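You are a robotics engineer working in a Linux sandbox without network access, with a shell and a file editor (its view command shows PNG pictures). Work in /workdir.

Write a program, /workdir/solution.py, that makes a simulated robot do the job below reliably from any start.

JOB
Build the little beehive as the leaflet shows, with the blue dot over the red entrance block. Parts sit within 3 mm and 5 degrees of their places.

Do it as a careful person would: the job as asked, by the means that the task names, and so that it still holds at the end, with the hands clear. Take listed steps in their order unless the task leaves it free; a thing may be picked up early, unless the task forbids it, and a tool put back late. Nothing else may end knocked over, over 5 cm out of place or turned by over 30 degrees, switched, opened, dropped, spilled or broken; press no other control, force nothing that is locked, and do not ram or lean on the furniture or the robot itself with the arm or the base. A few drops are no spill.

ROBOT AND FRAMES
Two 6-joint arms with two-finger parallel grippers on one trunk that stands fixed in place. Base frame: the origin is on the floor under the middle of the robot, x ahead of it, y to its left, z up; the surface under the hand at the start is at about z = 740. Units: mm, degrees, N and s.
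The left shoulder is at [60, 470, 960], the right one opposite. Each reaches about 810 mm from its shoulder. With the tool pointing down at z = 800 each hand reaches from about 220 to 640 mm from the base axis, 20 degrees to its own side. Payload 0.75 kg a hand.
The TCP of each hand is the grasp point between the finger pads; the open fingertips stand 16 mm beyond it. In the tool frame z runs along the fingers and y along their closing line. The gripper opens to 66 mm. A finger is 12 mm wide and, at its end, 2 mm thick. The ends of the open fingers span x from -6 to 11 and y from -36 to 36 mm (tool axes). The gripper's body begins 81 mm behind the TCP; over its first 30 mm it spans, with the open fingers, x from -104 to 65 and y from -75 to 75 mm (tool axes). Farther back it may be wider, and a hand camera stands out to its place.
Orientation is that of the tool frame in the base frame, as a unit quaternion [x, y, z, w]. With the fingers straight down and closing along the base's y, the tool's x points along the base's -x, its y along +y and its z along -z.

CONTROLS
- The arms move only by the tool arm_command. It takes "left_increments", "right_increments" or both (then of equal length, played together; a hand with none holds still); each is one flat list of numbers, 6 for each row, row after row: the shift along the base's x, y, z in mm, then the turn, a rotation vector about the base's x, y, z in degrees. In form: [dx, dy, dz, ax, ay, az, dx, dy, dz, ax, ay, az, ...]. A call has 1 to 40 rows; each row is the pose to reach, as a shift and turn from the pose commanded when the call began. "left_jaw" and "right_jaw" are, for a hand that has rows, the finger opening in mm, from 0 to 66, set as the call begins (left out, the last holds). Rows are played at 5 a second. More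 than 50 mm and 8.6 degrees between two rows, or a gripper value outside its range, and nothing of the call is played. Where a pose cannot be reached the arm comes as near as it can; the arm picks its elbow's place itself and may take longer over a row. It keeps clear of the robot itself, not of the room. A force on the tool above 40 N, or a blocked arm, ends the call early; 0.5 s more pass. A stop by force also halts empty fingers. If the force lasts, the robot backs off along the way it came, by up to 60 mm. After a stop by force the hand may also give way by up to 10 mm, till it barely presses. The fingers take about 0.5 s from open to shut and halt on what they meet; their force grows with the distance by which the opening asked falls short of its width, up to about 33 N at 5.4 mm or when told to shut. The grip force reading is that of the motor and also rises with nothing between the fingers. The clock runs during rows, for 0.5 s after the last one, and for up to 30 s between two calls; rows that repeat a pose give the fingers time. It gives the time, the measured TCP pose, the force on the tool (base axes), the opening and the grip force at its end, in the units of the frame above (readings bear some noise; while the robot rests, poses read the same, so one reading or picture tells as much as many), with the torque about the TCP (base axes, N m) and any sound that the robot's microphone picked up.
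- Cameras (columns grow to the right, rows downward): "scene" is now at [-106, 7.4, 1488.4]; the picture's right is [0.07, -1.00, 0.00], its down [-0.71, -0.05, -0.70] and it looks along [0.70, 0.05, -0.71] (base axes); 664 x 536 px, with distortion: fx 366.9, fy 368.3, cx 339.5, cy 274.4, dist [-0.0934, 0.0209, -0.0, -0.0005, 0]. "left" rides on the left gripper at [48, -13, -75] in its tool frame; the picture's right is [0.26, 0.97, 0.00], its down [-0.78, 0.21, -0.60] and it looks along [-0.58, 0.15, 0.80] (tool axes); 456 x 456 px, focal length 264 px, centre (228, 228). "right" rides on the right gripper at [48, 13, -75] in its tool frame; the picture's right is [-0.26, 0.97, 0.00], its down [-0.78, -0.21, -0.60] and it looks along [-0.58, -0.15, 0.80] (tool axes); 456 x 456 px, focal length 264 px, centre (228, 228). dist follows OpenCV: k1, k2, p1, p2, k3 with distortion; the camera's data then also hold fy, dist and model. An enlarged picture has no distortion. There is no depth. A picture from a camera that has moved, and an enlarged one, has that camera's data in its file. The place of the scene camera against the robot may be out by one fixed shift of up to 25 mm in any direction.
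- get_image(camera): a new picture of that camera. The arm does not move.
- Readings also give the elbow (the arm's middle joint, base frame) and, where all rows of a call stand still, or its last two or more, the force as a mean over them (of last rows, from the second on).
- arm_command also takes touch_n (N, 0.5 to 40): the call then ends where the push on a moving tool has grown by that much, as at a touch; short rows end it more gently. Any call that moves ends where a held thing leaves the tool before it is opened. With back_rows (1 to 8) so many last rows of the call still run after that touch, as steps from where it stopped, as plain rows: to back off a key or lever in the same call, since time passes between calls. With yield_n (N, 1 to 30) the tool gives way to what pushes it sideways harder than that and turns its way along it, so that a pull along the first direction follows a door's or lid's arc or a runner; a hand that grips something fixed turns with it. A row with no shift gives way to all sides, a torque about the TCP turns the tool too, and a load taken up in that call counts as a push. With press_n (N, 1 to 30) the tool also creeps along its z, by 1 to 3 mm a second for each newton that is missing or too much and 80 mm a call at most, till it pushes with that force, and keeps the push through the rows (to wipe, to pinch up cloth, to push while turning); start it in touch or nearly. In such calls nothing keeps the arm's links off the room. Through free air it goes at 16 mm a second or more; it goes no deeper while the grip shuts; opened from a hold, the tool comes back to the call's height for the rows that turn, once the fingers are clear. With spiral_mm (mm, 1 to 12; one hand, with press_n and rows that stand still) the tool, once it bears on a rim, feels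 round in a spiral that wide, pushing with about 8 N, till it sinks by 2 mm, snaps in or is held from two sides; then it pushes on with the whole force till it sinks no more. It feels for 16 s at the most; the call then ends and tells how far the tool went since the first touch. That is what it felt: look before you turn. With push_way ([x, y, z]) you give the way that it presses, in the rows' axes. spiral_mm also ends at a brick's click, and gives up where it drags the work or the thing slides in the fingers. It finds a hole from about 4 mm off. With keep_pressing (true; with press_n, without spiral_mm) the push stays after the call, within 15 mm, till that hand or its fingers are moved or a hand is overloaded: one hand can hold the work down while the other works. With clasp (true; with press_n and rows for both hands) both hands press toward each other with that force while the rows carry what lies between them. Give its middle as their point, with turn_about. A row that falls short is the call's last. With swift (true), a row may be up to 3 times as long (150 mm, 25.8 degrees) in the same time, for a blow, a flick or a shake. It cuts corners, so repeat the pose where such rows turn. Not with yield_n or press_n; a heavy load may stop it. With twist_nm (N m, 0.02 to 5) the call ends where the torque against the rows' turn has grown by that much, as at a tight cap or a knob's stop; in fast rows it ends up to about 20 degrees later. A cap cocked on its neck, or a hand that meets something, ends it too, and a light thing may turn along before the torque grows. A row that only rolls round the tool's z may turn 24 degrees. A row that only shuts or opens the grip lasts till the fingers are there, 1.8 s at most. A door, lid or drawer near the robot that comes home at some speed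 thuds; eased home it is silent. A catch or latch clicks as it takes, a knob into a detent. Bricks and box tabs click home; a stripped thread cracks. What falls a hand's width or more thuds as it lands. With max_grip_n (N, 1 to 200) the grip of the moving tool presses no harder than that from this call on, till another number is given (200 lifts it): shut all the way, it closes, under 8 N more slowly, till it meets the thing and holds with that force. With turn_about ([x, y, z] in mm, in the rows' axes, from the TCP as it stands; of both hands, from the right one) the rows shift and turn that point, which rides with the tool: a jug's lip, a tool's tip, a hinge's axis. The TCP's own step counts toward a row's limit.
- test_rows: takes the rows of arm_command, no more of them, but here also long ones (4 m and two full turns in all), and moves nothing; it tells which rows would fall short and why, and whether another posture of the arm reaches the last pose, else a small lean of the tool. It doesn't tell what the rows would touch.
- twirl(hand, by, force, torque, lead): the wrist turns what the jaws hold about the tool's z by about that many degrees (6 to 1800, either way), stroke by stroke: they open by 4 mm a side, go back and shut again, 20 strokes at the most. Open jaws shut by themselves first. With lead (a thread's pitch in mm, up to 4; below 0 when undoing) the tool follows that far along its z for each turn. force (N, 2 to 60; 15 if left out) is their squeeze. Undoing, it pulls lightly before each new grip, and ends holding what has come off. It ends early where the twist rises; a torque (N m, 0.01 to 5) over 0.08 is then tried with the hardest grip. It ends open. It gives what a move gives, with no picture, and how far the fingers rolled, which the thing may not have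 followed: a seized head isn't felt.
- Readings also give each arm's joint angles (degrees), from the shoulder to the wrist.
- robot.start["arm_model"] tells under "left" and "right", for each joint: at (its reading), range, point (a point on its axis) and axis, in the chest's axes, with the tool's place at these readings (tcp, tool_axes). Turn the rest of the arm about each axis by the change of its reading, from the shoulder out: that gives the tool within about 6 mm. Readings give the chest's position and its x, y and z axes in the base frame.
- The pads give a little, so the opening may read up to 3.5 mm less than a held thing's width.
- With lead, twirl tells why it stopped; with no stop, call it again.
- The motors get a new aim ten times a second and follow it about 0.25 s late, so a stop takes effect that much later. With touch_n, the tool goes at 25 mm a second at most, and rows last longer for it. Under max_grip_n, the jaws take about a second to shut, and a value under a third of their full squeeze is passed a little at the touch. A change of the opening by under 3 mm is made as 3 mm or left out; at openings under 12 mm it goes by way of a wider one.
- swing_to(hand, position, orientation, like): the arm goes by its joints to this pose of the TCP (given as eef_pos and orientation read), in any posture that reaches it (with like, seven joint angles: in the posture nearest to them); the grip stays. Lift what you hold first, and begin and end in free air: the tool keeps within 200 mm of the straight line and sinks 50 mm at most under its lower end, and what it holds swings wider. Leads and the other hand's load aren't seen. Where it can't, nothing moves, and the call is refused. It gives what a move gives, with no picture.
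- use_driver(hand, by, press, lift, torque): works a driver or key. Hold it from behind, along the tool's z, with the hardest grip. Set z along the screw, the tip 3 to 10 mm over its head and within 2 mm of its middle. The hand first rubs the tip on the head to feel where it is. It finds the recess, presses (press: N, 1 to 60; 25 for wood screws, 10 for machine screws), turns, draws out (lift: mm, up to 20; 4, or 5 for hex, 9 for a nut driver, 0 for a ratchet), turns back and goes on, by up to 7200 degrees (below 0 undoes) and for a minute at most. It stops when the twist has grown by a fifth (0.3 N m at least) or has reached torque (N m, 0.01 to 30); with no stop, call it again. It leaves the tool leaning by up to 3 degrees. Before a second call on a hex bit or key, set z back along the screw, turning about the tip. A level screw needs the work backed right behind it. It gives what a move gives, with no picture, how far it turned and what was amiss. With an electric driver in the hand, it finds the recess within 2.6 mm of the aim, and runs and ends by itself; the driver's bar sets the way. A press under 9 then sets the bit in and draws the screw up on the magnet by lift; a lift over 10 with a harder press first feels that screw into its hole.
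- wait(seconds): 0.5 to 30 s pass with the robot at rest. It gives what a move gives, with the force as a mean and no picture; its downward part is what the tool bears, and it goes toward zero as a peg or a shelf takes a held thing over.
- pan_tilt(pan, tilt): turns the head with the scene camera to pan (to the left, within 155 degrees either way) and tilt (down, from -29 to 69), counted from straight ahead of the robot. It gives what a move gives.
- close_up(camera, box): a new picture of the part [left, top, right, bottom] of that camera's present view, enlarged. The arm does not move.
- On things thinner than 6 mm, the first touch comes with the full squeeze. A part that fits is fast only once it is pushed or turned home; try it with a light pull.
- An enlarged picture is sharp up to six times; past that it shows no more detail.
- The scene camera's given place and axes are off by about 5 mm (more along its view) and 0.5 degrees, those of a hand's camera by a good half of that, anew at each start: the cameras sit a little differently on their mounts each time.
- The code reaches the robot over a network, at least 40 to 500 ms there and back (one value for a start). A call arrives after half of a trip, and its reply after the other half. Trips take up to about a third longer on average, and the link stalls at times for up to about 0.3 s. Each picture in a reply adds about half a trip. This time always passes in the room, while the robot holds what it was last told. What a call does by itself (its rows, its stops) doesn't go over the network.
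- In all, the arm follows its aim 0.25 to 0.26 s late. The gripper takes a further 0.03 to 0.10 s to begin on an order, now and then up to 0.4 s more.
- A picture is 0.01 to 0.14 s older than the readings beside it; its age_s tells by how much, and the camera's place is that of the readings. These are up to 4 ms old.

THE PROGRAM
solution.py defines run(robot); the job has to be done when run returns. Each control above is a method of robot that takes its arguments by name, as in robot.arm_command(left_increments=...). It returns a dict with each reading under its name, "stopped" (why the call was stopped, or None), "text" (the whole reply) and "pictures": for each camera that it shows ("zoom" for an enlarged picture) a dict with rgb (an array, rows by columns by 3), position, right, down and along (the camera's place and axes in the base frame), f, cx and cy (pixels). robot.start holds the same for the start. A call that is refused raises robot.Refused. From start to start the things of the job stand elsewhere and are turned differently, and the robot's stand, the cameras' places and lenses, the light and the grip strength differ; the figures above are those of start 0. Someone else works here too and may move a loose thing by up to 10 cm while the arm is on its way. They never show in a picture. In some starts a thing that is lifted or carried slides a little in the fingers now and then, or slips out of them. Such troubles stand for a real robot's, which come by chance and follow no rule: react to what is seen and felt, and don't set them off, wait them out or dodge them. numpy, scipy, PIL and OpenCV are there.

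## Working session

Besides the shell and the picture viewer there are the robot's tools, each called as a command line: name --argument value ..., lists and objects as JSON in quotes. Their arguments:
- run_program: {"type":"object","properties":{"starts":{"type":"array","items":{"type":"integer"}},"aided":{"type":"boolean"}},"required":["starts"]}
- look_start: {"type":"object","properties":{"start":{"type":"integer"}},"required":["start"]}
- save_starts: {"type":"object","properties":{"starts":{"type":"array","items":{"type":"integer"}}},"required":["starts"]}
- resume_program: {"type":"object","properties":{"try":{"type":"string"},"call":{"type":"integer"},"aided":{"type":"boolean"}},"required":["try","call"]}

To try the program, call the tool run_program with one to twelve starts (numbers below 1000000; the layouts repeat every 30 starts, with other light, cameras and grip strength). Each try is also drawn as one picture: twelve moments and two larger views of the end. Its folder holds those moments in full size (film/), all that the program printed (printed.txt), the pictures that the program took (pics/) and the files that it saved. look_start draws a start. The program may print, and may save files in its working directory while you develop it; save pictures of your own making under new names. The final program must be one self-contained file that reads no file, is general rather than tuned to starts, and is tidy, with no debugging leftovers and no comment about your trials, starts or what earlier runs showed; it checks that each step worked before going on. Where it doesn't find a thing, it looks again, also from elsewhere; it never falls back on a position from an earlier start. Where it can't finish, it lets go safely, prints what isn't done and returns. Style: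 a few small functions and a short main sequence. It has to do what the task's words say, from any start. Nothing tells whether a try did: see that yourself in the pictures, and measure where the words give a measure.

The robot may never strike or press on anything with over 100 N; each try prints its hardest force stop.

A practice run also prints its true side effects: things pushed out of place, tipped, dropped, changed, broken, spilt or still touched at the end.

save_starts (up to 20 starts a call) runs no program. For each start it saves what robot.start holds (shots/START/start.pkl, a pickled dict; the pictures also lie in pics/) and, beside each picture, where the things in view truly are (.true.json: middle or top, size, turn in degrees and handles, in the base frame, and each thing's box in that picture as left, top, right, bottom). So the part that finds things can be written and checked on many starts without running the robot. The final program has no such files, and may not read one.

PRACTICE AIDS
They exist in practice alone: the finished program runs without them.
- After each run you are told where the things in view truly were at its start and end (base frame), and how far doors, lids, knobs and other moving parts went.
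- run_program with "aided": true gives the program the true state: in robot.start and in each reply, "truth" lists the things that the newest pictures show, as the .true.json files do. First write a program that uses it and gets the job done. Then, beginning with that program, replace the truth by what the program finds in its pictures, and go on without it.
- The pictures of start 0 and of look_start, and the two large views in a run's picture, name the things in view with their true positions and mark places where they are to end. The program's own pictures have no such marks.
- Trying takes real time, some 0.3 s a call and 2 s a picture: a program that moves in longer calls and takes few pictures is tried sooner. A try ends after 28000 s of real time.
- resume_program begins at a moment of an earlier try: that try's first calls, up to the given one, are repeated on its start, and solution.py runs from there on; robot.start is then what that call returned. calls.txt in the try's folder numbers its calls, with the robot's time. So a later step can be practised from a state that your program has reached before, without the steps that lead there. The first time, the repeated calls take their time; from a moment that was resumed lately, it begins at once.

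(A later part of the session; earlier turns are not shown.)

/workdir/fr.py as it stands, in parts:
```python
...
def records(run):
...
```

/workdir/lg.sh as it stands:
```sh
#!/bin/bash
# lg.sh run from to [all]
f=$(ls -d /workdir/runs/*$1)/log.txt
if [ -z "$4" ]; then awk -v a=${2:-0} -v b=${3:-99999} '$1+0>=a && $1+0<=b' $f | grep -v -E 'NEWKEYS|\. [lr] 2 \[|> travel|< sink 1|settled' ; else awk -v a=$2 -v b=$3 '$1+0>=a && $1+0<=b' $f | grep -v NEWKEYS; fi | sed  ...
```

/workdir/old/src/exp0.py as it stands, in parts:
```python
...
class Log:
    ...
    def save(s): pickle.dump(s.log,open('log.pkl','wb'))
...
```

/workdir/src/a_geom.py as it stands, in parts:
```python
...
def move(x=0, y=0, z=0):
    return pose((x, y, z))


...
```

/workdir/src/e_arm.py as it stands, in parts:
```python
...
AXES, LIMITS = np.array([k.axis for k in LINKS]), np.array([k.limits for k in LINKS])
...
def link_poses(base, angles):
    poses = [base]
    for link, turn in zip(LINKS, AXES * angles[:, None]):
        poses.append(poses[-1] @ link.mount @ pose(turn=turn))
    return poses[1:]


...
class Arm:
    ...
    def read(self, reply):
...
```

View /workdir/pics/a.png

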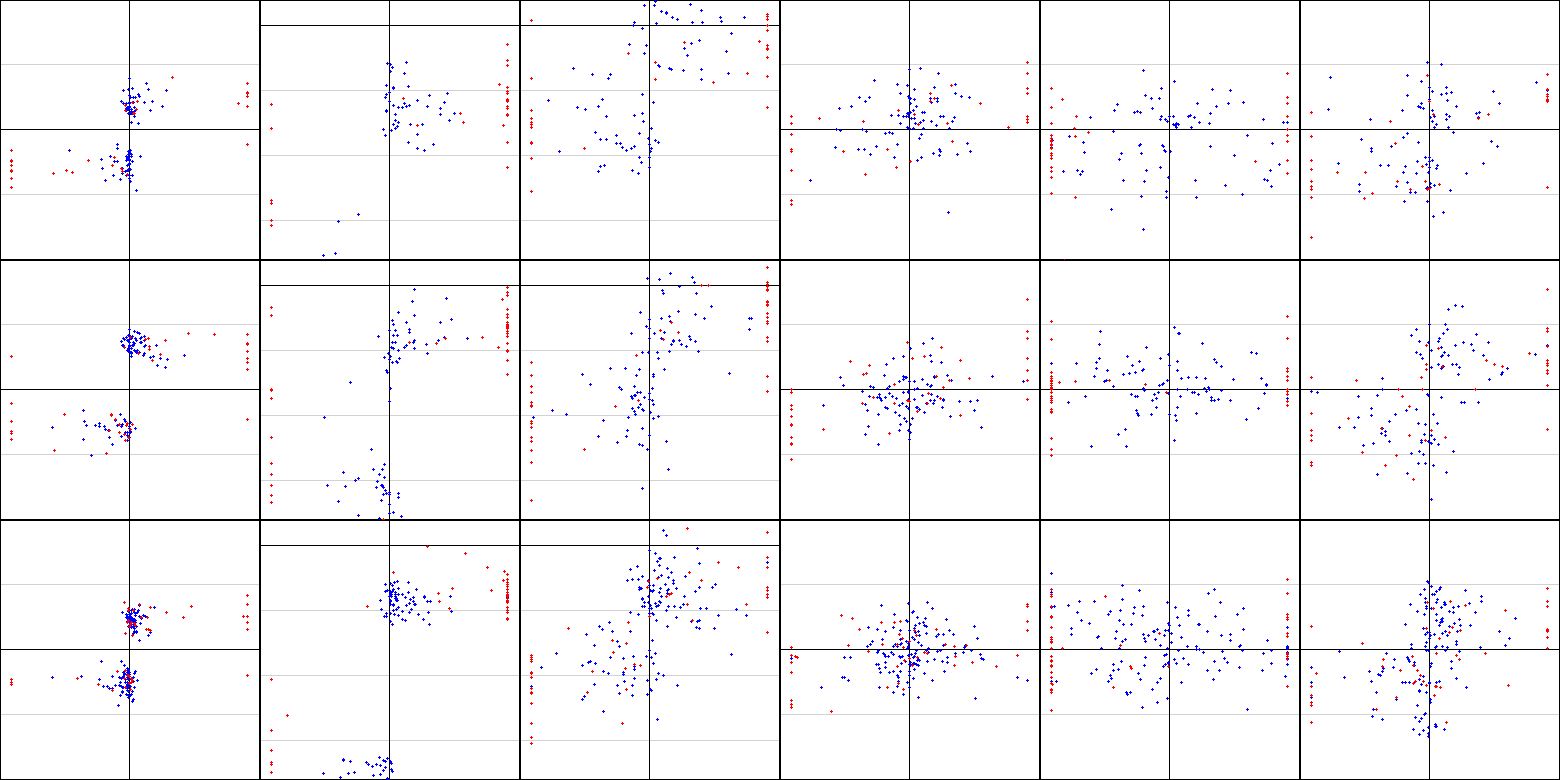

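```bash
cd /workdir && cat > fr2.py <<'EOF'
__name__='x'
exec(open('fr.py').read())
R=[r for r in records('runs/008_start4') if r['h']=='left']
def jac(q):
    P=link_poses(move(60,470,960),q); p=P[-1][:3,3]
    return np.array([np.r_[np.cross(T[:3,:3]@a,p-T[:3,3])/1000,T[:3,:3]@a] for T,a in zip(P,AXES)])
for r in R[22:62]:
    tau=jac(r['q'])@np.r_[r['F'],r['M']]
    print(r['n'],'dc',r['C'][-1]-r['c0'],'dq',r['q']-r['q0'],'c-q',r['C'][-1]-r['q'],'tau',-tau)
EOF
python fr2.py | sed -E 's/ +/ /g'
```

```text
3 dc [ 0.79 -1.17 1.19 -1.91 -0.51 1.93] dq [ 0.72 -0.05 0.5 -1.77 -0.51 1.07] c-q [ 0.43 -1.81 0. -0.27 0.07 0.47] tau [0.21 0.3 2.76 0.24 2.03 0.09]
2 dc [ 0.08 -0.17 -0.74 -0.14 0.14 0.38] dq [ 0.26 0.07 -0.09 -0.4 0.24 0.5 ] c-q [ 0.24 -2.05 -0.65 -0.02 -0.04 0.36] tau [ 0.44 -1.51 -0.4 0.13 0.49 0.12]
2 dc [-0.78 -0.23 0.72 0.42 -0.18 0. ] dq [-0.17 -0.34 0.12 0.18 -0.22 0.1 ] c-q [-0.37 -1.94 -0.06 0.22 0. 0.26] tau [-0.57 0.07 3.23 0.11 2.42 0.14]
2 dc [ 0. 1.05 -0.71 0. 0.12 -0.92] dq [-0.04 -0. 0.03 0.19 -0.2 -0.09] c-q [-0.33 -0.9 -0.79 0.03 0.32 -0.58] tau [-0.5 0.01 0.58 -0.17 0.38 -0.11]
2 dc [ 0.63 0.11 -0.11 -0.34 0.28 -0.12] dq [-0.01 0.01 -0.04 -0.33 0.4 -0.37] c-q [ 0.32 -0.79 -0.86 0.03 0.21 -0.32] tau [ 0.48 -0.43 -1.53 -0.03 -0.97 -0.07]
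2 dc [ 0.04 0.11 -0.07 0.29 -0.32 1.04] dq [ 0.07 -0.02 0.07 0.21 -0.09 0.46] c-q [ 0.28 -0.67 -1.01 0.1 -0.02 0.26] tau [ 0.55 -1.36 -3.07 0.19 -1.78 0.13]
2 dc [-0.64 0.13 -0.15 -0. 0. -0.86] dq [-0.02 0.01 -0.06 0.04 -0.06 -0.03] c-q [-0.33 -0.55 -1.1 0.06 0.04 -0.57] tau [-0.12 -1.01 -3.23 -0.31 -2.13 -0.08]
2 dc [ 0. 0.12 -0.1 0. 0. -0.17] dq [ 0. 0.08 -0.18 -0.03 0.09 -0.34] c-q [-0.34 -0.5 -1.02 0.09 -0.05 -0.4 ] tau [ 0.29 -1.48 -3.41 -0.24 -1.96 -0.13]
2 dc [ 0.64 0.05 0.68 -0.26 0.24 1.04] dq [ 0.02 0.03 -0.02 -0.03 0.1 0.14] c-q [ 0.28 -0.49 -0.31 -0.13 0.09 0.5 ] tau [ 0.49 0.93 0.29 0.39 -0.13 0.14]
2 dc [-0. 0. 0.08 -0.15 -0.25 0.24] dq [-0.02 -0.09 0.12 -0.08 -0.29 0.62] c-q [ 0.3 -0.39 -0.36 -0.2 0.13 0.13] tau [0.49 1.58 1.31 0.26 0.2 0.09]
2 dc [ 0.03 0.12 -0.68 -0. 0.26 -1.18] dq [ 0.01 0.21 -0.09 -0.15 0.3 -0.76] c-q [ 0.32 -0.49 -0.94 -0.06 0.08 -0.29] tau [ 0.71 -1.26 -3.83 -0.14 -2.35 -0.13]
2 dc [ 0.02 -1.03 0.63 0. -0.13 0.97] dq [-0.05 -0.04 0.1 0.12 -0.26 0.38] c-q [ 0.39 -1.48 -0.41 -0.18 0.22 0.3 ] tau [-0.18 -0.06 2.38 0.16 1.84 0.11]
2 dc [ 0.07 -0.05 -0.63 -0. 0.22 -0. ] dq [ 0.11 0.08 -0.26 -0.11 0.52 0.12] c-q [ 0.36 -1.6 -0.78 -0.07 -0.09 0.18] tau [ 0.14 -1.49 -1.74 -0.02 -0.53 0.09]
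2 dc [-0.64 -0.12 0.63 0. -0.38 0. ] dq [-0.03 -0.06 0.1 0.08 -0.26 -0.06] c-q [-0.24 -1.66 -0.25 -0.16 -0.2 0.24] tau [-0.29 -0.69 0.73 -0.07 0.85 0.1 ]
8 dc [ 0. 2.54 0.85 -0.08 -2.49 0.14] dq [ 0.03 1.24 1.03 -0.13 -2.76 0.39] c-q [-0.27 -0.36 -0.43 -0.11 0.06 -0. ] tau [-0.11 0.91 -0.09 -0.06 -0.58 0.08]
6 dc [-0.03 1.45 0.18 0.01 -1.18 -0.71] dq [-0.02 1.59 0.1 -0.02 -1.04 -0.41] c-q [-0.28 -0.5 -0.34 -0.08 -0.08 -0.3 ] tau [-0.33 0.52 -0.8 -0.3 -0.95 -0.1 ]
2 dc [ 0.01 -1.33 0.24 0.18 -0.37 0.71] dq [-0.08 0.02 0.18 0.18 -0.62 0.13] c-q [-0.2 -1.85 -0.27 -0.08 0.16 0.28] tau [-0.54 -0.46 2.45 0.03 2.04 0.08]
2 dc [ 0.69 -0.19 0.05 -0.12 0.34 0.17] dq [ 0.1 -0.27 0.2 0.02 0.07 0.08] c-q [ 0.4 -1.77 -0.43 -0.23 0.43 0.37] tau [-0.01 -0.04 3.39 0.23 2.65 0.14]
2 dc [ 0. 1.24 -0.66 -0.1 0.19 -0. ] dq [ 0.04 -0.01 -0.14 -0.27 0.54 0.11] c-q [ 0.36 -0.52 -0.95 -0.06 0.08 0.26] tau [ 0.46 -0.63 -3. -0.01 -1.94 0.09]
2 dc [-0.65 0.11 -0.04 0.21 -0.53 -0. ] dq [ 0. 0.02 0.03 0.18 -0.48 0.07] c-q [-0.3 -0.44 -1.02 -0.04 0.02 0.19] tau [ 0.04 -0.56 -3.28 -0.11 -2.35 0.04]
2 dc [-0.06 0.1 -0.09 -0. 0.26 0. ] dq [-0.07 0.04 -0.11 -0.01 0.07 -0.08] c-q [-0.28 -0.38 -0.99 -0.03 0.22 0.27] tau [ 0.22 -0.34 -2.3 -0.05 -1.7 -0.02]
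2 dc [-0. 0.07 -0. 0. 0.09 -0. ] dq [ 0. 0.15 -0.07 -0.01 0.29 0.11] c-q [-0.28 -0.46 -0.92 -0.02 0.01 0.16] tau [ 0.75 -0.92 -3.36 0.16 -2.12 0.04]
2 dc [ 0. -1.22 0.59 0. -0.36 -0.64] dq [ 0. 0. 0. -0.08 -0.16 -0.07] c-q [-0.29 -1.69 -0.33 0.06 -0.2 -0.41] tau [-0.12 -0.23 0.89 -0.17 0.87 -0.09]
2 dc [ 0. -0.07 0.07 0. 0. -0. ] dq [0. 0. 0. 0. 0. 0.] c-q [-0.29 -1.75 -0.26 0.06 -0.2 -0.41] tau [-0.66 -0.74 0.68 -0.39 0.94 -0.08]
3 dc [ 0.01 1.49 0.17 0.07 -0.54 -0.02] dq [-0.01 0.17 0.19 0.16 -0.8 -0.03] c-q [-0.26 -0.44 -0.28 -0.03 0.06 -0.39] tau [-0.23 2.13 1.51 0.02 0.15 -0.07]
2 dc [ 0.63 0.18 -0.55 -0.13 0.45 -0. ] dq [ 0.02 0.03 0. -0.06 0.08 -0.05] c-q [ 0.34 -0.29 -0.83 -0.11 0.43 -0.35] tau [ 0.36 0.09 -1.13 -0.03 -0.82 -0.09]
2 dc [-0. 0.15 -0.05 0. 0.19 -0. ] dq [ 0.04 0.31 0.04 -0.21 0.44 0.01] c-q [ 0.3 -0.46 -0.92 0.11 0.18 -0.36] tau [ 0.65 -0.08 -2.5 -0. -1.85 -0.03]
2 dc [-0.63 -1.4 -0.1 0.21 -0.54 0. ] dq [ 0.01 0.01 -0.05 0.01 -0.32 -0.09] c-q [-0.34 -1.87 -0.96 0.31 -0.04 -0.26] tau [-0.42 -1.53 -0.03 -0.17 0.59 -0.02]
2 dc [-0.04 -0.16 -0.05 0.17 0.33 0.69] dq [-0.02 -0.15 -0.14 0.27 0.38 0.16] c-q [-0.36 -1.88 -0.87 0.21 -0.08 0.27] tau [-0.2 -2.19 -1.58 -0.06 -0.15 0.13]
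2 dc [-0. -0. 0.59 -0.15 -0.36 -0. ] dq [-0.12 0.02 -0.07 0.11 -0.28 -0.15] c-q [-0.24 -1.9 -0.21 -0.05 -0.16 0.42] tau [-0.5 -0.68 2.03 0.02 1.81 0.12]
2 dc [ 0.7 -0. 0.14 -0.22 -0. 0.13] dq [-0. -0.04 0.17 0.01 -0.12 0.12] c-q [ 0.47 -1.86 -0.23 -0.27 -0.04 0.43] tau [0.26 0.27 3.41 0.33 2.43 0.09]
2 dc [ 0.1 1.28 -0.64 -0.22 0.2 0. ] dq [ 0.23 -0. 0. -0.59 -0.08 0.26] c-q [ 0.34 -0.57 -0.88 0.09 0.24 0.17] tau [ 0.7 -0.53 -1.98 0.16 -1.2 0.11]
5 dc [-0.73 0.96 0.76 0.5 -1.11 -0.7 ] dq [-0.04 0.79 0.25 0.27 -0.93 -0.17] c-q [-0.35 -0.4 -0.36 0.32 0.06 -0.35] tau [-0.22 1.45 0.96 0.05 0.03 -0.02]
5 dc [-0.09 1.26 0.07 0.02 -1.22 0.64] dq [-0.04 0.96 0.12 -0.02 -1.18 0.11] c-q [-0.4 -0.1 -0.41 0.36 0.02 0.18] tau [-0.28 2.66 1.93 0.06 0.14 0.12]
3 dc [0. 0. 0. 0. 0. 0.] dq [-0.12 0.41 -0.09 0.46 0.1 -0.07] c-q [-0.27 -0.51 -0.32 -0.1 -0.09 0.25] tau [-0.35 0.69 0.01 -0.11 -0.28 0.02]
9 dc [ 0.82 -4.08 -5.09 0.69 7.99 -0.8 ] dq [ 0.16 -2.63 -4.32 0.51 7.74 -0.62] c-q [ 0.39 -1.96 -1.09 0.08 0.16 0.07] tau [ 0.01 -1.8 -0.31 -0.04 0.71 -0.1 ]
3 dc [0. 0. 0. 0. 0. 0.] dq [ 0.08 -0.14 0.04 -0.06 -0.04 -0.02] c-q [ 0.31 -1.82 -1.13 0.14 0.2 0.09] tau [ 0.2 -1.51 -0.11 -0.03 0.64 -0.02]
19 dc [38.89 -5.63 -1.93 3.28 -1.47 99.84] dq [39.04 -7.28 -2.46 3.28 -1.4 99.8 ] c-q [ 0.16 -0.17 -0.59 0.15 0.13 0.12] tau [0.24 1.89 1.34 0.21 0.11 0.1 ]
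6 dc [-0.84 2.53 1.86 0.13 -3.58 -0.95] dq [-0.19 2.67 1.54 0.03 -3.49 -0.14] c-q [-0.49 -0.31 -0.27 0.24 0.05 -0.69] tau [ 0.01 1.54 1.11 -0.04 0.1 -0.13]
2 dc [-0.05 -1.41 0.35 0.09 -0.11 -0.3 ] dq [-0.26 0.03 0.11 0.43 0.07 -0.56] c-q [-0.29 -1.75 -0.04 -0.09 -0.14 -0.43] tau [ 0.07 0.84 3.46 0.01 2.46 -0.11]
```

```bash
cd /workdir && ./lg.sh 008_start9 38 345 | grep -E 'track (floor|block|box)|sink 0|fit_part|choose_plan P|!|viewpoint|jaw' | sed -E 's/ d \[[^]]*\]//' | cut -c1-200 | head -80; ./lg.sh 008_start9 330 345 | tail -12
```

```text
 38 366 > fit_part block
 38 366 < choose_plan P(0.3 V(left 0.2 G(15,[0. 0. 12.],tilt 0,side 0)) - V(left 0.1 G(15,[0. 0. 12.],tilt 0,side 0)) [463. 201.7 763.1] [-0. -0. 1.3]) cpu 0.7
 39 368 . l 3 [0. 0. 0. -0. -0. -0.] {'left_jaw': 32.0} at [288.2, 520.5, 1092.7] F [5.0, 1.6, 4.1] op 32.0 0.1 
 42 375 = track block 0.62 [0.61, 0.6] [265. 60.3 740.] [0. 0. -112.6] TRUE d=[-12. -11.3 0.2] yaw 67.0 tilt 0 z [740.0, 755.0]
 47 379 = track block 0.60 [0.59, 0.58] [265. 60.3 740.] [0. 0. -112.7] TRUE d=[-11.9 -11.3 0.2] yaw 67.0 tilt 0 z [740.0, 755.0]
 52 386 . l 3 [0. 0. 0. -0. 0. 0.] {'left_jaw': 0.0} at [245.1, 36.8, 762.9] F [0.4, -2.4, 2.6] op 14.0 27.6 
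 53 389 > viewpoint right
 59 412 = track floor 0.69 [0.73, 0.69, 0.68] [464. 144.2 740.6] [0. 0.1 -178.7] TRUE d=[-11.8 -13.7 -6.7] yaw -179.0 tilt 0 z [740.0, 792.0]
 59 412 = track block 0.74 [0.8, 0.63, 0.72] [463.3 199.5 817.6] [0.1 0.5 1.9] TRUE d=[-11.4 -13.5 -0.4] yaw -179.0 tilt 1 z [817.0, 833.0]
 67 419 = track floor 0.69 [0.75, 0.68, 0.68] [464. 144.2 740.6] [0. 0.1 -178.7] TRUE d=[-11.7 -13.8 -6.7] yaw -179.0 tilt 0 z [740.0, 792.0]
 67 419 = track block 0.75 [0.82, 0.63, 0.73] [463.1 201.9 814.9] [0.1 -0.1 1.1] TRUE d=[-11.1 -12.9 -0.6] yaw -179.0 tilt 1 z [814.0, 830.0]
 80 433 = track floor 0.71 [0.77, 0.72, 0.69] [464.1 144.4 740.6] [0. 0.1 -178.7] TRUE d=[-11.8 -13.9 -6.7] yaw -179.0 tilt 0 z [740.0, 792.0]
 80 433 = track block 0.71 [0.66, 0.7, 0.71] [462.3 201.8 784.8] [-0.2 0.3 1.4] TRUE d=[-11.3 -12.9 -0.5] yaw -179.0 tilt 1 z [784.0, 801.0]
 98 455 < sink 0.00 cpu 0.0
 102 457 = track floor 0.70 [0.75, 0.73, 0.68] [465. 144.5 740.5] [0. 0.1 -178.9] TRUE d=[-11.8 -14. -6.7] yaw -179.0 tilt 0 z [740.0, 792.0]
 102 457 = track block 0.72 [0.69, 0.7, 0.71] [460.1 204.1 781.3] [0.5 0.9 1.4] TRUE d=[-11.2 -13. -0.1] yaw -179.0 tilt 0 z [781.0, 797.0]
 113 468 = track floor 0.70 [0.74, 0.72, 0.68] [465.1 144.5 740.5] [0. 0.1 -178.9] TRUE d=[-11.8 -14. -6.7] yaw -179.0 tilt 0 z [740.0, 792.0]
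 113 468 = track block 0.72 [0.68, 0.71, 0.72] [463.7 202.4 785.2] [0.1 0. 1.1] TRUE d=[-10.7 -13.4 0.] yaw -179.0 tilt 1 z [785.0, 801.0]
 125 483 < sink 0.00 cpu 0.0
 129 486 = track floor 0.70 [0.75, 0.71, 0.68] [465.2 144.6 740.5] [0. 0.1 -179.] TRUE d=[-12. -14.1 -6.7] yaw -179.0 tilt 0 z [740.0, 792.0]
 129 486 = track block 0.72 [0.7, 0.7, 0.71] [464.2 204.7 783.6] [0.5 0.3 1.4] TRUE d=[-11.2 -13.6 -0.4] yaw -179.0 tilt 1 z [783.0, 799.0]
 140 496 = track floor 0.70 [0.77, 0.71, 0.68] [465.2 144.6 740.5] [0. 0.1 -179.] TRUE d=[-12. -14.1 -6.7] yaw -179.0 tilt 0 z [740.0, 792.0]
 140 496 = track block 0.72 [0.69, 0.71, 0.72] [464.2 202. 786.4] [0.2 0.3 1.] TRUE d=[-11.2 -13. -0.1] yaw -179.0 tilt 1 z [786.0, 802.0]
 157 517 < sink 0.00 cpu 0.0
 161 518 = track floor 0.70 [0.73, 0.71, 0.67] [465.2 144.6 740.5] [0. 0.1 -179.] TRUE d=[-12. -14.1 -6.7] yaw -179.0 tilt 0 z [740.0, 792.0]
 161 518 = track block 0.71 [0.66, 0.7, 0.74] [464. 202.3 785.9] [0.2 -2.4 0.9] TRUE d=[-10.7 -13.2 -0.6] yaw -180.0 tilt 4 z [784.0, 803.0]
 172 529 = track floor 0.70 [0.77, 0.72, 0.67] [465.2 144.6 740.5] [0. 0.1 -179.] TRUE d=[-12. -14.1 -6.7] yaw -179.0 tilt 0 z [740.0, 792.0]
 172 529 = track block 0.71 [0.67, 0.71, 0.7] [464.3 200.7 786.1] [-0.3 -0.1 1.2] TRUE d=[-11.3 -13.7 0.1] yaw -179.0 tilt 1 z [785.0, 802.0]
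 187 548 . l 3 [0. 0. 0. 0. -0. -0.] {'left_jaw': 29.0} at [455.3, 182.7, 786.1] F [0.0, -0.9, 2.4] op 29.0 0.1 
 191 551 = track floor 0.63 [0.42, 0.65, 0.64] [465. 144.6 740.5] [0. 0.1 -179.] TRUE d=[-11.8 -14.1 -6.7] yaw -179.0 tilt 0 z [740.0, 792.0]
 191 551 = track block 0.50 [0.5, 0.65, 0.42] [459.7 199.7 766.8] [-0.7 0.6 1.1] TRUE d=[-6.8 -11.8 -2.5] yaw -180.0 tilt 0 z [764.0, 779.0]
 191 551 < choose_plan P(0.3 V(left 0.1 G(15,[0. 0. 12.],tilt 0,side 0)) - V(left 0.1 G(15,[0. 0. 12.],tilt 0,side 0)) [464. 202.1 763.] [-0. -0.1 1.]) cpu 0.6
 192 554 . l 3 [0. 0. 0. 0. 0. -0.] {'left_jaw': 32.0} at [454.0, 184.6, 833.8] F [-1.0, 0.7, -3.8] op 32.0 0.0 
 195 556 = track floor 0.61 [0.5, 0.64] [465.1 144.5 740.5] [0. 0.1 -179.] TRUE d=[-11.9 -14. -6.7] yaw -179.0 tilt 0 z [740.0, 792.0]
 195 556 = track block 0.52 [0.44, 0.62] [462.4 199.8 766.7] [-2.2 -0.3 0.7] TRUE d=[-9.3 -12.1 -2.4] yaw -180.0 tilt 0 z [764.0, 779.0]
 200 561 = track floor 0.68 [0.66, 0.66] [465. 144.4 740.5] [0. 0.1 -179.] TRUE d=[-11.8 -13.9 -6.7] yaw -179.0 tilt 0 z [740.0, 792.0]
 200 561 = track block 0.60 [0.53, 0.63] [462.1 199.6 766.9] [-3. -0.3 0.7] TRUE d=[-9.1 -12. -2.6] yaw -180.0 tilt 0 z [764.0, 779.0]
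 209 572 . l 3 [0. 0. 0. 0. -0. 0.] {'left_jaw': 0.0} at [455.1, 182.0, 791.5] F [1.7, -0.7, 0.1] op 14.0 26.8 
 210 575 > viewpoint right
 215 578 = track floor 0.70 [0.75, 0.71, 0.68] [465.3 143.2 740.5] [0. 0.1 -179.1] TRUE d=[-12.1 -13.7 -6.7] yaw -180.0 tilt 0 z [740.0, 792.0]
 215 578 = track block 0.77 [0.84, 0.67, 0.71] [467.2 202.6 813.9] [2.2 2. 2.1] TRUE d=[-11.4 -13.3 0.4] yaw -178.0 tilt 2 z [813.0, 830.0]
 226 589 = track floor 0.71 [0.74, 0.7, 0.7] [465.4 143.3 740.5] [0. 0.1 -179.1] TRUE d=[-12.2 -13.8 -6.7] yaw -180.0 tilt 0 z [740.0, 792.0]
 226 589 = track block 0.76 [0.82, 0.65, 0.72] [464.9 199.6 815.] [-0.1 -0.4 1.] TRUE d=[-10.9 -13.6 0.2] yaw -179.0 tilt 1 z [814.0, 831.0]
 239 603 = track floor 0.73 [0.77, 0.81, 0.69] [465.5 143.3 740.5] [0. 0.1 -179.1] TRUE d=[-12.3 -13.8 -6.6] yaw -180.0 tilt 0 z [740.0, 792.0]
 239 603 = track block 0.71 [0.67, 0.72, 0.73] [463.3 199.7 785.4] [-0.3 0.1 0.2] TRUE d=[-11.3 -13.8 -0.2] yaw 180.0 tilt 1 z [785.0, 802.0]
 258 627 . l 3 [0. 0. 0. -0. -0. 0.] {'left_jaw': 29.0} at [455.7, 182.0, 789.5] F [-0.2, -0.6, 2.7] op 29.0 0.1 
 262 630 = track floor 0.64 [0.42, 0.7, 0.69] [466. 143.2 740.5] [0. 0.1 -179.4] TRUE d=[-11.9 -13.7 -6.6] yaw -180.0 tilt 0 z [740.0, 792.0]
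 262 630 = track block 0.65 [0.61, 0.69, 0.62] [465.6 199.6 763.8] [-0.5 0.1 0.7] TRUE d=[-10.6 -13.7 0.5] yaw -180.0 tilt 0 z [764.0, 779.0]
 262 630 < fit_part cpu 19.3
 262 630 > fit_part box
 262 630 < choose_plan P(0.4 V(left 0.3 G(7.2,[4. -61.4 95.],tilt 0,side 0)) - V(left 0.1 G(7.2,[4. -61.4 95.],tilt 0,side 0)) [466. 143.2 778.7] [0. 0.1 -179.4]) cpu 0.3
 263 633 . l 3 [0. 0. 0. 0. 0. -0.] {'left_jaw': 26.0} at [452.7, 185.0, 838.2] F [-0.8, 0.7, -3.9] op 26.0 0.1 
 266 637 = track box 0.81 [0.8, 0.81] [587.5 455. 739.8] [-0.1 -0.1 167.8] TRUE d=[-9.6 -15.1 0.2] yaw 167.0 tilt 0 z [740.0, 850.0]
 276 647 = track box 0.80 [0.77, 0.81] [587.5 455.1 739.8] [-0.1 -0.1 167.8] TRUE d=[-9.6 -15.1 0.2] yaw 167.0 tilt 0 z [740.0, 850.0]
 279 652 . l 3 [0. 0. 0. 0. -0. -0.] {'left_jaw': 0.0} at [590.8, 501.1, 844.0] F [-8.1, -1.5, 2.2] op 6.8 27.0 
 280 654 > viewpoint right
 287 679 = track floor 0.59 [0.69, 0.42, 0.62] [465.9 143.2 740.5] [0. 0.1 -179.3] TRUE d=[-11.7 -13.7 -6.7] yaw -180.0 tilt 0 z [740.0, 792.0]
 287 679 = track box 0.78 [0.72, 0.74, 0.8] [467.2 141.2 820.5] [-0.5 1.1 -179.8] TRUE d=[-12.1 -12.9 0.5] yaw 180.0 tilt 1 z [818.0, 933.0]
 297 689 = track floor 0.58 [0.67, 0.43, 0.61] [465.8 143.2 740.6] [0. 0.1 -179.3] TRUE d=[-11.6 -13.7 -6.7] yaw -180.0 tilt 0 z [740.0, 792.0]
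 297 689 = track box 0.75 [0.68, 0.69, 0.81] [465.6 142.8 815.2] [0.1 0. -179.5] TRUE d=[-11.6 -13.1 -0.2] yaw -180.0 tilt 0 z [815.0, 926.0]
 305 697 = track floor 0.56 [0.68, 0.44, 0.58] [465.8 143.2 740.6] [0.1 0.1 -179.3] TRUE d=[-11.7 -13.7 -6.7] yaw -180.0 tilt 0 z [740.0, 792.0]
 305 697 = track box 0.81 [0.82, 0.78, 0.83] [467.6 142.6 801.9] [0.4 0.6 -179.2] TRUE d=[-12. -13.2 0.1] yaw -180.0 tilt 1 z [800.0, 914.0]
 323 720 . l 3 [0. 0. 0. 0. -0. -0.] {'left_jaw': 21.2} at [450.8, 185.2, 885.2] F [-1.9, 2.1, 2.1] op 20.8 0.0 
 327 723 = track floor 0.69 [0.82, 0.66, 0.67] [466.3 143.2 740.6] [0.1 0.1 -179.3] TRUE d=[-12.1 -13.7 -6.8] yaw -180.0 tilt 0 z [740.0, 792.0]
 327 723 = track box 0.79 [0.81, 0.78, 0.8] [466.1 142.7 779.8] [-0. -0.1 -179.3] TRUE d=[-12.2 -13.9 0.2] yaw -180.0 tilt 0 z [780.0, 890.0]
 327 723 < fit_part cpu 8.2
 327 723 > fit_part board
 327 723 < choose_plan P(0.8 V(left 0.7 G(24,[0. 0. 19.],tilt 20,side 0)) - V(left 0.1 G(24,[0. 0. 19.],tilt 20,side 0)) [466.2 142.7 885.8] [0. 0.1 0.7]) cpu 5.3
 329 738 . l 3 [0. 0. 0. -0. -0. 0.] {'left_jaw': 44.0} at [450.4, 186.3, 939.5] F [-0.5, 0.1, -4.5] op 43.8 0.0 
 337 752 . l 3 [0. 0. 0. -0. -0. -0.] {'left_jaw': 0.0} at [253.0, -121.8, 771.7] F [-3.3, 11.5, 4.5] op 22.5 26.8 
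 338 754 > viewpoint right
 340 764 ! travel Trouble('the left arm finds no free way')
 340 764 ! place Trouble('the left arm finds no free way')
 340 764 ! fit_part Trouble('the left arm finds no free way')
 340 764 END leaflet [747. 86.7 740.1] [-0. 0. -89.] rel [-280.1 59.7 -1.] [-0.1 0.1 90.3]
 340 764 END box [466.1 142.7 779.8] [-0. -0. -179.3] rel [0.1 0.4 39.1] [-0.1 -0.1 0.1]
 340 764 END rack [440.9 -117.3 739.8] [-0. -0. -84.2] rel [28.4 260.1 -1.1] [-0.1 0. 95.1]
 340 764 END floor [466.3 143.2 740.6] [0.1 0.1 -179.3] rel [0. 0. 0.] [-0. 0. -0.]
 340 764 END board [269.7 -107.5 757.9] [-0.1 0.7 -91.6] rel [199.4 248.4 17.3] [-0.2 0.8 87.7]
 340 764 END block [466. 199.7 763.7] [-0.6 0.1 0.8] rel [-0.4 -56.5 23.1] [-0.6 0.2 -179.9]
 340 764 END screen [464.2 -229.4 740.1] [-0. 0. -84.2] rel [6.4 372.5 -0.9] [-0.1 0.1 95.2]
 340 764 END frame [447.5 -177.7 751.8] [0. -0.3 -84.2] rel [22.4 320.6 10.8] [-0. -0.2 95.1]
 340 764 END frame [443.6 -137.9 751.8] [0.1 -0.3 -84.2] rel [25.8 280.7 10.9] [0. -0.3 95.1]
 340 764 END frame [439.4 -97.8 751.8] [-0. -0.2 -84.2] rel [29.6 240.6 10.9] [-0.1 -0.1 95.1]
 340 764 END frame [435.3 -57.8 751.8] [-0.1 -0.1 -84.2] rel [33.2 200.6 10.9] [-0.1 -0.1 95.1]
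 340 764 END frame [431.2 -17.7 751.8] [-0.1 0. -84.2] rel [36.9 160.5 11.1] [-0.2 0.1 95.2]
```

```bash
cd /workdir && cat > ov.py <<'EOF'
import sys,glob,numpy as np
from PIL import Image
run=glob.glob('/workdir/runs/*'+sys.argv[1])[0]; fs=sorted(glob.glob(run+'/ov_*.jpg')); ims=[]
for n in sys.argv[2:]:
    f=min(fs,key=lambda f:abs(int(f[-8:-4])-int(n))); ims.append(np.array(Image.open(f)))
w=max(i.shape[1] for i in ims); rows=[]; W=max(w,1480); cur=[]
for i in ims:
    if sum(c.shape[1] for c in cur)+i.shape[1]>W: rows.append(cur); cur=[]
    cur.append(i)
rows.append(cur); rows=[np.hstack(r) for r in rows]; W=max(r.shape[1] for r in rows)
Image.fromarray(np.vstack([np.pad(r,((0,0),(0,W-r.shape[1]),(0,0))) for r in rows])).save('/workdir/pics/a.png')
EOF
python ov.py 008_start4 83 202 258
```

```text
(no output)
```

View /workdir/pics/a.png

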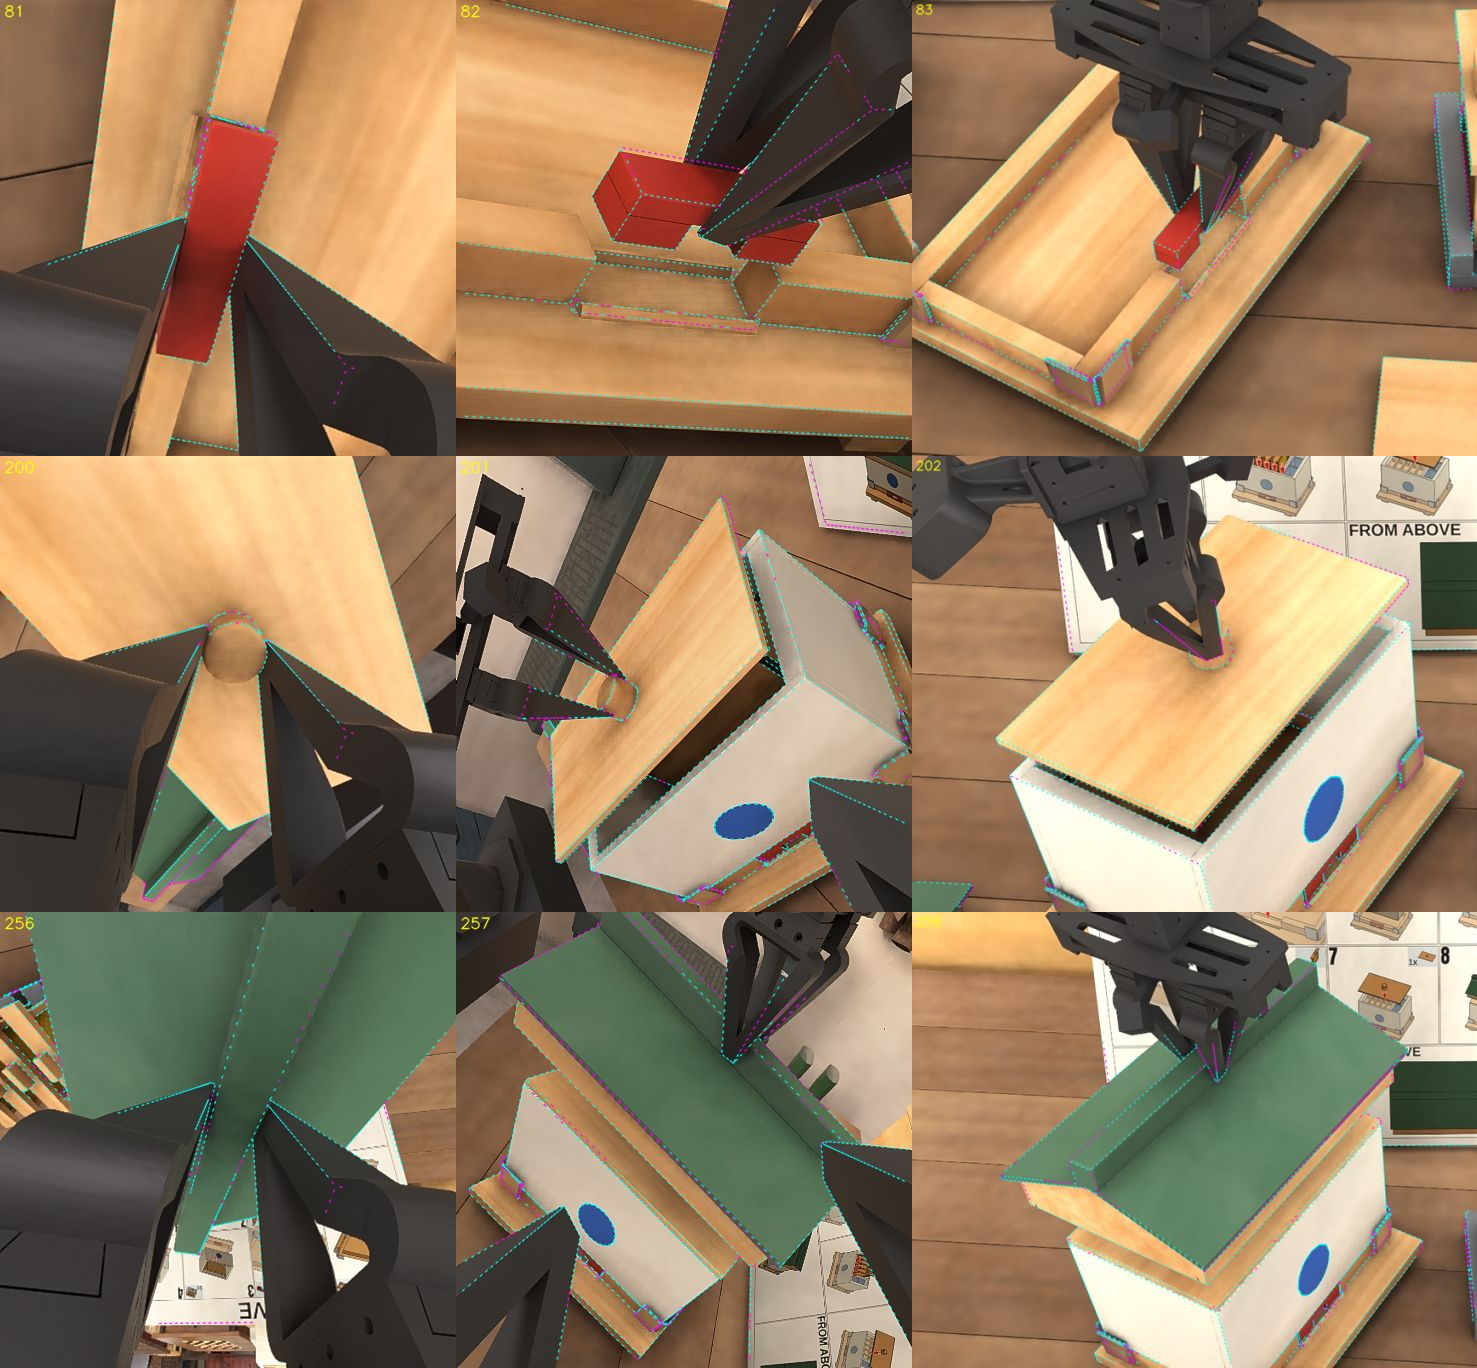

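```bash
cd /workdir && ./lg.sh 008_start9 80 158 all | grep -v -E 'track|> sink|< sink 1|aim' | sed -E 's/ op .*//' | cut -c1-120
```

```text
 81 436 . l 2 [2.9 -1.9 12.1 -0.6 -1.3 0.4] at [451.9, 184.2, 807.5] F [1.5, 0.2, -3.8]
 82 437 . l 2 [0.9 -1.1 0.8 -0.2 -0.5 0.1] at [453.8, 183.5, 807.6] F [6.6, -3.4, -4.9]
 83 438 . l 2 [1. 2.6 0.6 -0.3 0.2 0.1] at [452.9, 182.4, 807.8] F [7.3, -5.4, -4.6]
 84 439 . l 2 [-0.1 0.8 0.4 0.1 -0.1 -0.1] at [452.9, 182.2, 809.1] F [8.2, -7.2, -3.2]
 85 440 . l 2 [-4.9 -0.4 -12.1 1. 1. -0.] at [453.6, 184.0, 808.5] F [0.8, -1.0, 2.0]
 86 441 . l 2 [3.8 -0.7 2.6 -0.7 0.1 0.3] at [451.8, 182.9, 808.3] F [-6.6, 3.0, 3.1]
 87 442 . l 2 [1.2 0.5 -0.2 0.2 -0.2 -0.6] at [452.6, 182.5, 808.8] F [-7.1, 4.2, 1.8]
 88 443 . l 2 [-4.8 -0.3 -3.6 0.5 0.3 -0.1] at [453.5, 183.3, 807.8] F [-0.1, 0.9, 2.9]
 88 443 settled [-0.62, 0.3, 0.32, -0.02, -0.19, 0.09] q [-35.5 35.3 87.7 -1.6 53.3 -34.4]
 89 444 . l 3 [-1.1 -1.1 -3.7 -0.3 0.4 0.3] at [451.7, 182.5, 804.3] F [-1.8, 1.1, 2.4]
 90 445 . l 2 [1.4 0.7 -0.2 0.2 -0.4 -0.3] at [452.9, 182.5, 804.3] F [-0.5, 0.6, 2.9]
 91 446 . l 2 [2.7 -1.5 10.9 -0.7 -1.2 -0.1] at [453.4, 183.8, 803.4] F [8.5, -5.5, -4.1]
 92 448 . l 2 [1.7 1.3 -7.2 0.1 1.1 0.2] at [453.1, 183.1, 805.1] F [-7.8, 4.7, 1.9]
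 93 449 . l 2 [-4.2 -0.7 -3.4 0.4 0.1 -0.6] at [453.2, 182.8, 803.7] F [-0.5, 0.1, 1.5]
 94 450 . l 2 [1.4 -1.1 2. 0. -0. 0.4] at [452.5, 183.2, 803.5] F [-7.7, 6.8, 1.4]
 95 451 . l 2 [2.2 -1.6 10.6 -0.9 -1.3 0.] at [454.2, 181.6, 804.3] F [9.5, -6.0, -4.3]
 96 452 . l 2 [-1.3 5.6 -10.4 1. 1.5 0.4] at [450.5, 184.0, 803.8] F [-7.8, 5.7, 1.9]
 96 452 settled [2.42, 1.19, 0.05, -0.38, 0.46, -0.02] q [-35.6 35.6 87.9 -1.7 53.5 -34.5]
 97 453 . l 5 [1.9 -1.4 -9.3 -0.4 -0.4 -0.3] at [453.8, 182.0, 795.5] F [-1.7, 0.5, 2.7]
 98 455 . l 5 [-0.4 1.1 -10.9 0.2 0. 0.4] at [454.8, 180.8, 789.5] F [-2.2, 1.5, 6.2]
 98 455 < sink 0.00 cpu 0.0
 99 457 . l 8 [1.5 -0.3 33. -0.4 -0.7 -0.] at [450.7, 185.2, 803.9] F [1.1, -0.7, -5.4]
 103 460 . l 3 [3.5 -1.8 4.8 -0.5 -1. -0.6] at [454.7, 182.6, 809.8] F [2.7, -2.1, -3.8]
 104 461 . l 2 [-4. 3.3 -13. 1.1 1.3 -0.3] at [455.3, 182.5, 809.6] F [0.2, -1.3, 2.1]
 105 462 . l 2 [-1.3 0.9 -1.2 0.3 0.4 -0.] at [454.5, 184.1, 809.4] F [-2.2, 0.4, 2.1]
 106 463 . l 2 [-0.6 -1.6 -1. -0.5 0.2 0.3] at [454.3, 182.7, 809.1] F [-1.7, 0.2, 3.6]
 107 464 . l 2 [-1.9 -1.8 -0.7 0.3 -0.1 0.] at [454.3, 182.6, 808.7] F [-1.4, 0.5, 2.1]
 108 466 . l 2 [0.1 0.7 -0.2 0.2 -0.1 0.2] at [453.9, 182.8, 808.2] F [2.3, -0.3, 2.7]
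 109 466 . l 2 [3.3 2.4 1.3 0. -0.2 -0.1] at [453.9, 183.7, 807.9] F [-1.7, 0.7, 2.4]
 110 468 . l 2 [-0. -0.9 0.4 -0.2 0.1 0.] at [453.9, 183.7, 807.9] F [-4.0, 2.6, 2.9]
 110 468 settled [0.27, 0.5, 0.39, -0.14, -0.0, -0.04] q [-35.6 35.3 87.6 -1.3 53.4 -34.5]
 114 470 . l 2 [1.7 -1.3 9.9 -0.8 -1. -0.1] at [453.6, 183.6, 808.1] F [1.4, -2.2, -2.8]
 115 471 . l 2 [0.9 0.2 0.3 0. -0.3 -0.1] at [454.1, 183.5, 808.1] F [4.5, -2.8, -3.4]
 115 471 settled [0.1, 0.15, 0.25, -0.06, 0.12, -0.06] q [-35.6 35.3 87.6 -1.4 53.4 -34.4]
 116 473 . l 3 [-4.2 -1.2 -14.2 0.7 0.9 -0.4] at [455.6, 181.9, 807.4] F [0.5, -0.4, 2.3]
 117 474 . l 2 [-1.5 1.5 -3.1 0.4 0.5 0.5] at [452.8, 184.3, 802.2] F [-4.1, 3.0, 2.8]
 118 475 . l 2 [5.1 -3.7 13.7 -1.1 -1.6 -0.4] at [454.0, 184.7, 802.6] F [2.3, -0.6, -3.9]
 119 476 . l 2 [1.8 1.1 1.7 -0.6 0.2 0.5] at [453.8, 182.0, 804.1] F [1.8, -2.3, -4.6]
 120 477 . l 2 [-0.8 2.2 -1. 0.5 -0. -0.3] at [455.6, 183.3, 804.8] F [5.0, -3.9, -3.9]
 121 478 . l 2 [-3.4 -2.8 -0.6 0. 0.2 0.1] at [455.3, 183.4, 804.6] F [8.8, -5.3, -3.7]
 122 479 . l 2 [-1. -0.1 -0.4 0.1 0.1 -0.6] at [453.9, 183.8, 804.4] F [9.2, -6.5, -3.7]
 123 480 . l 2 [-0.4 -0. -9. 0.6 0.8 -0.2] at [452.5, 183.0, 804.6] F [-6.5, 5.5, 2.7]
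 123 480 settled [1.68, -0.15, -0.49, -0.26, 0.08, 0.19] q [-35.8 35.5 87.9 -1.2 53. -34.5]
 124 482 . l 5 [1.7 4.2 -11.4 -0.1 0.2 0.6] at [454.4, 182.9, 794.9] F [-2.3, 1.0, 2.2]
 125 483 . l 5 [0. 0.2 -10. -0. 0. 0.6] at [454.6, 181.3, 788.1] F [-1.0, -0.7, 5.8]
 125 483 < sink 0.00 cpu 0.0
 126 486 . l 8 [4.2 -1.2 36.2 -0.5 -1.5 -0.2] at [454.6, 185.7, 806.3] F [0.5, 0.0, -4.9]
 130 488 . l 2 [-4.2 -4. 0.1 -0.3 -0.2 -1.3] at [455.1, 183.2, 809.6] F [8.3, -5.6, -3.7]
 131 490 . l 2 [-3.8 2.5 -15.1 1. 1.4 0.6] at [454.4, 182.8, 808.0] F [0.8, 0.5, 2.9]
 132 491 . l 2 [4.7 1.7 13.9 -0.8 -1. 0.7] at [453.9, 183.2, 808.8] F [8.5, -6.6, -3.8]
 133 492 . l 2 [0.1 0.3 -11.1 0.6 0.8 -0.6] at [453.8, 183.4, 806.8] F [-6.9, 4.6, 1.6]
 134 493 . l 2 [3.4 -2.4 14.5 -0.9 -1.2 -0.1] at [454.2, 183.6, 808.8] F [1.0, -0.4, -5.6]
 135 494 . l 2 [-2.4 1.7 -3.6 0.1 0.1 0.] at [455.3, 182.9, 809.0] F [7.7, -7.0, -3.6]
 136 495 . l 2 [-6.2 -0.3 -13.4 1.1 1.5 -0.5] at [453.4, 183.9, 806.5] F [1.7, 0.4, 3.1]
 137 496 . l 2 [4.4 -3.2 5.1 -0.3 -0.5 -0.] at [454.4, 183.0, 808.9] F [-5.6, 4.1, 1.8]
 137 496 settled [-0.01, -0.17, -0.62, -0.2, 0.23, 0.09] q [-35.6 35.3 87.4 -1.3 53.7 -34.3]
 141 499 . l 2 [1.9 -1.1 10.3 -1. -1.5 0.5] at [457.2, 181.2, 810.5] F [8.9, -5.7, -3.3]
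 142 500 . l 2 [-6.5 4.7 -15.1 1.4 2. -0.] at [452.7, 184.4, 806.4] F [3.2, -1.9, 2.0]
 143 501 . l 2 [5.1 -3.8 5.3 -0.5 -0.8 0.] at [453.8, 183.8, 807.8] F [-6.3, 4.8, 2.1]
 144 502 . l 2 [1.5 -1.6 0.5 -0.4 -0.4 -0.5] at [456.5, 181.6, 809.8] F [-7.3, 6.0, 1.2]
 145 503 . l 2 [-6.5 4.4 -5.2 0.9 1.3 -0.] at [453.7, 183.4, 807.9] F [1.2, -0.4, 2.2]
 146 504 . l 2 [3.9 -2.8 3.6 -0.4 -0.6 0.] at [453.6, 183.4, 807.9] F [-7.0, 5.0, 1.4]
 147 505 . l 2 [3.1 2.6 10. -0.7 -1. 0.5] at [455.3, 181.8, 808.5] F [7.4, -6.4, -4.3]
 148 506 . l 2 [-1.1 1.6 -0.4 0.4 0.2 -0.1] at [454.0, 183.1, 808.7] F [5.1, -4.3, -3.9]
 148 506 settled [0.32, 0.01, -0.56, 0.07, 0.09, 0.05] q [-35.6 35.1 87.8 -1.4 53.1 -34.3]
 149 507 . l 3 [-4.5 -1. -17.2 0.9 1.1 0.1] at [454.6, 183.5, 803.7] F [-1.1, 1.7, 2.9]
 150 508 . l 2 [3.2 -3.3 3.9 -0.4 -0.3 0.1] at [454.9, 183.0, 804.2] F [-5.2, 3.8, 2.0]
 151 510 . l 2 [0.3 -0.7 10.9 -0.9 -1.1 -0.5] at [455.8, 181.8, 806.3] F [6.7, -4.7, -4.8]
 152 511 . l 2 [-4.1 3.6 -14.3 1.3 1.5 0.3] at [455.0, 182.9, 805.4] F [1.4, -0.2, 3.3]
 153 512 . l 2 [1.6 2.8 -1.3 -0.1 0.3 0.7] at [453.4, 183.4, 802.8] F [-1.5, 0.9, 3.0]
 154 513 . l 2 [6.6 -4.2 16.4 -1.2 -1.8 0.1] at [454.9, 182.6, 805.6] F [3.3, -2.1, -5.2]
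 155 514 . l 2 [-5.3 -0.6 -13. 1.1 1.3 -0.3] at [453.9, 183.3, 803.2] F [-7.3, 6.6, 2.1]
 156 515 . l 2 [4.9 0.6 11.9 -0.9 -1.1 -0.1] at [454.5, 183.4, 804.3] F [-1.9, 0.1, -4.7]
 156 515 settled [-0.17, 0.39, -0.31, -0.27, 0.17, -0.17] q [-35.6 35.7 87.6 -1.1 53. -34.7]
 157 517 . l 5 [-4.9 3. -22.6 0.8 1.2 -0.1] at [456.4, 181.6, 800.4] F [-1.9, 0.8, 7.1]
 157 517 < sink 0.00 cpu 0.0
 158 518 . l 5 [3.9 -2.7 27.2 -0.8 -1.2 -0.2] at [453.9, 183.1, 808.6] F [1.8, -1.8, -5.6]
```

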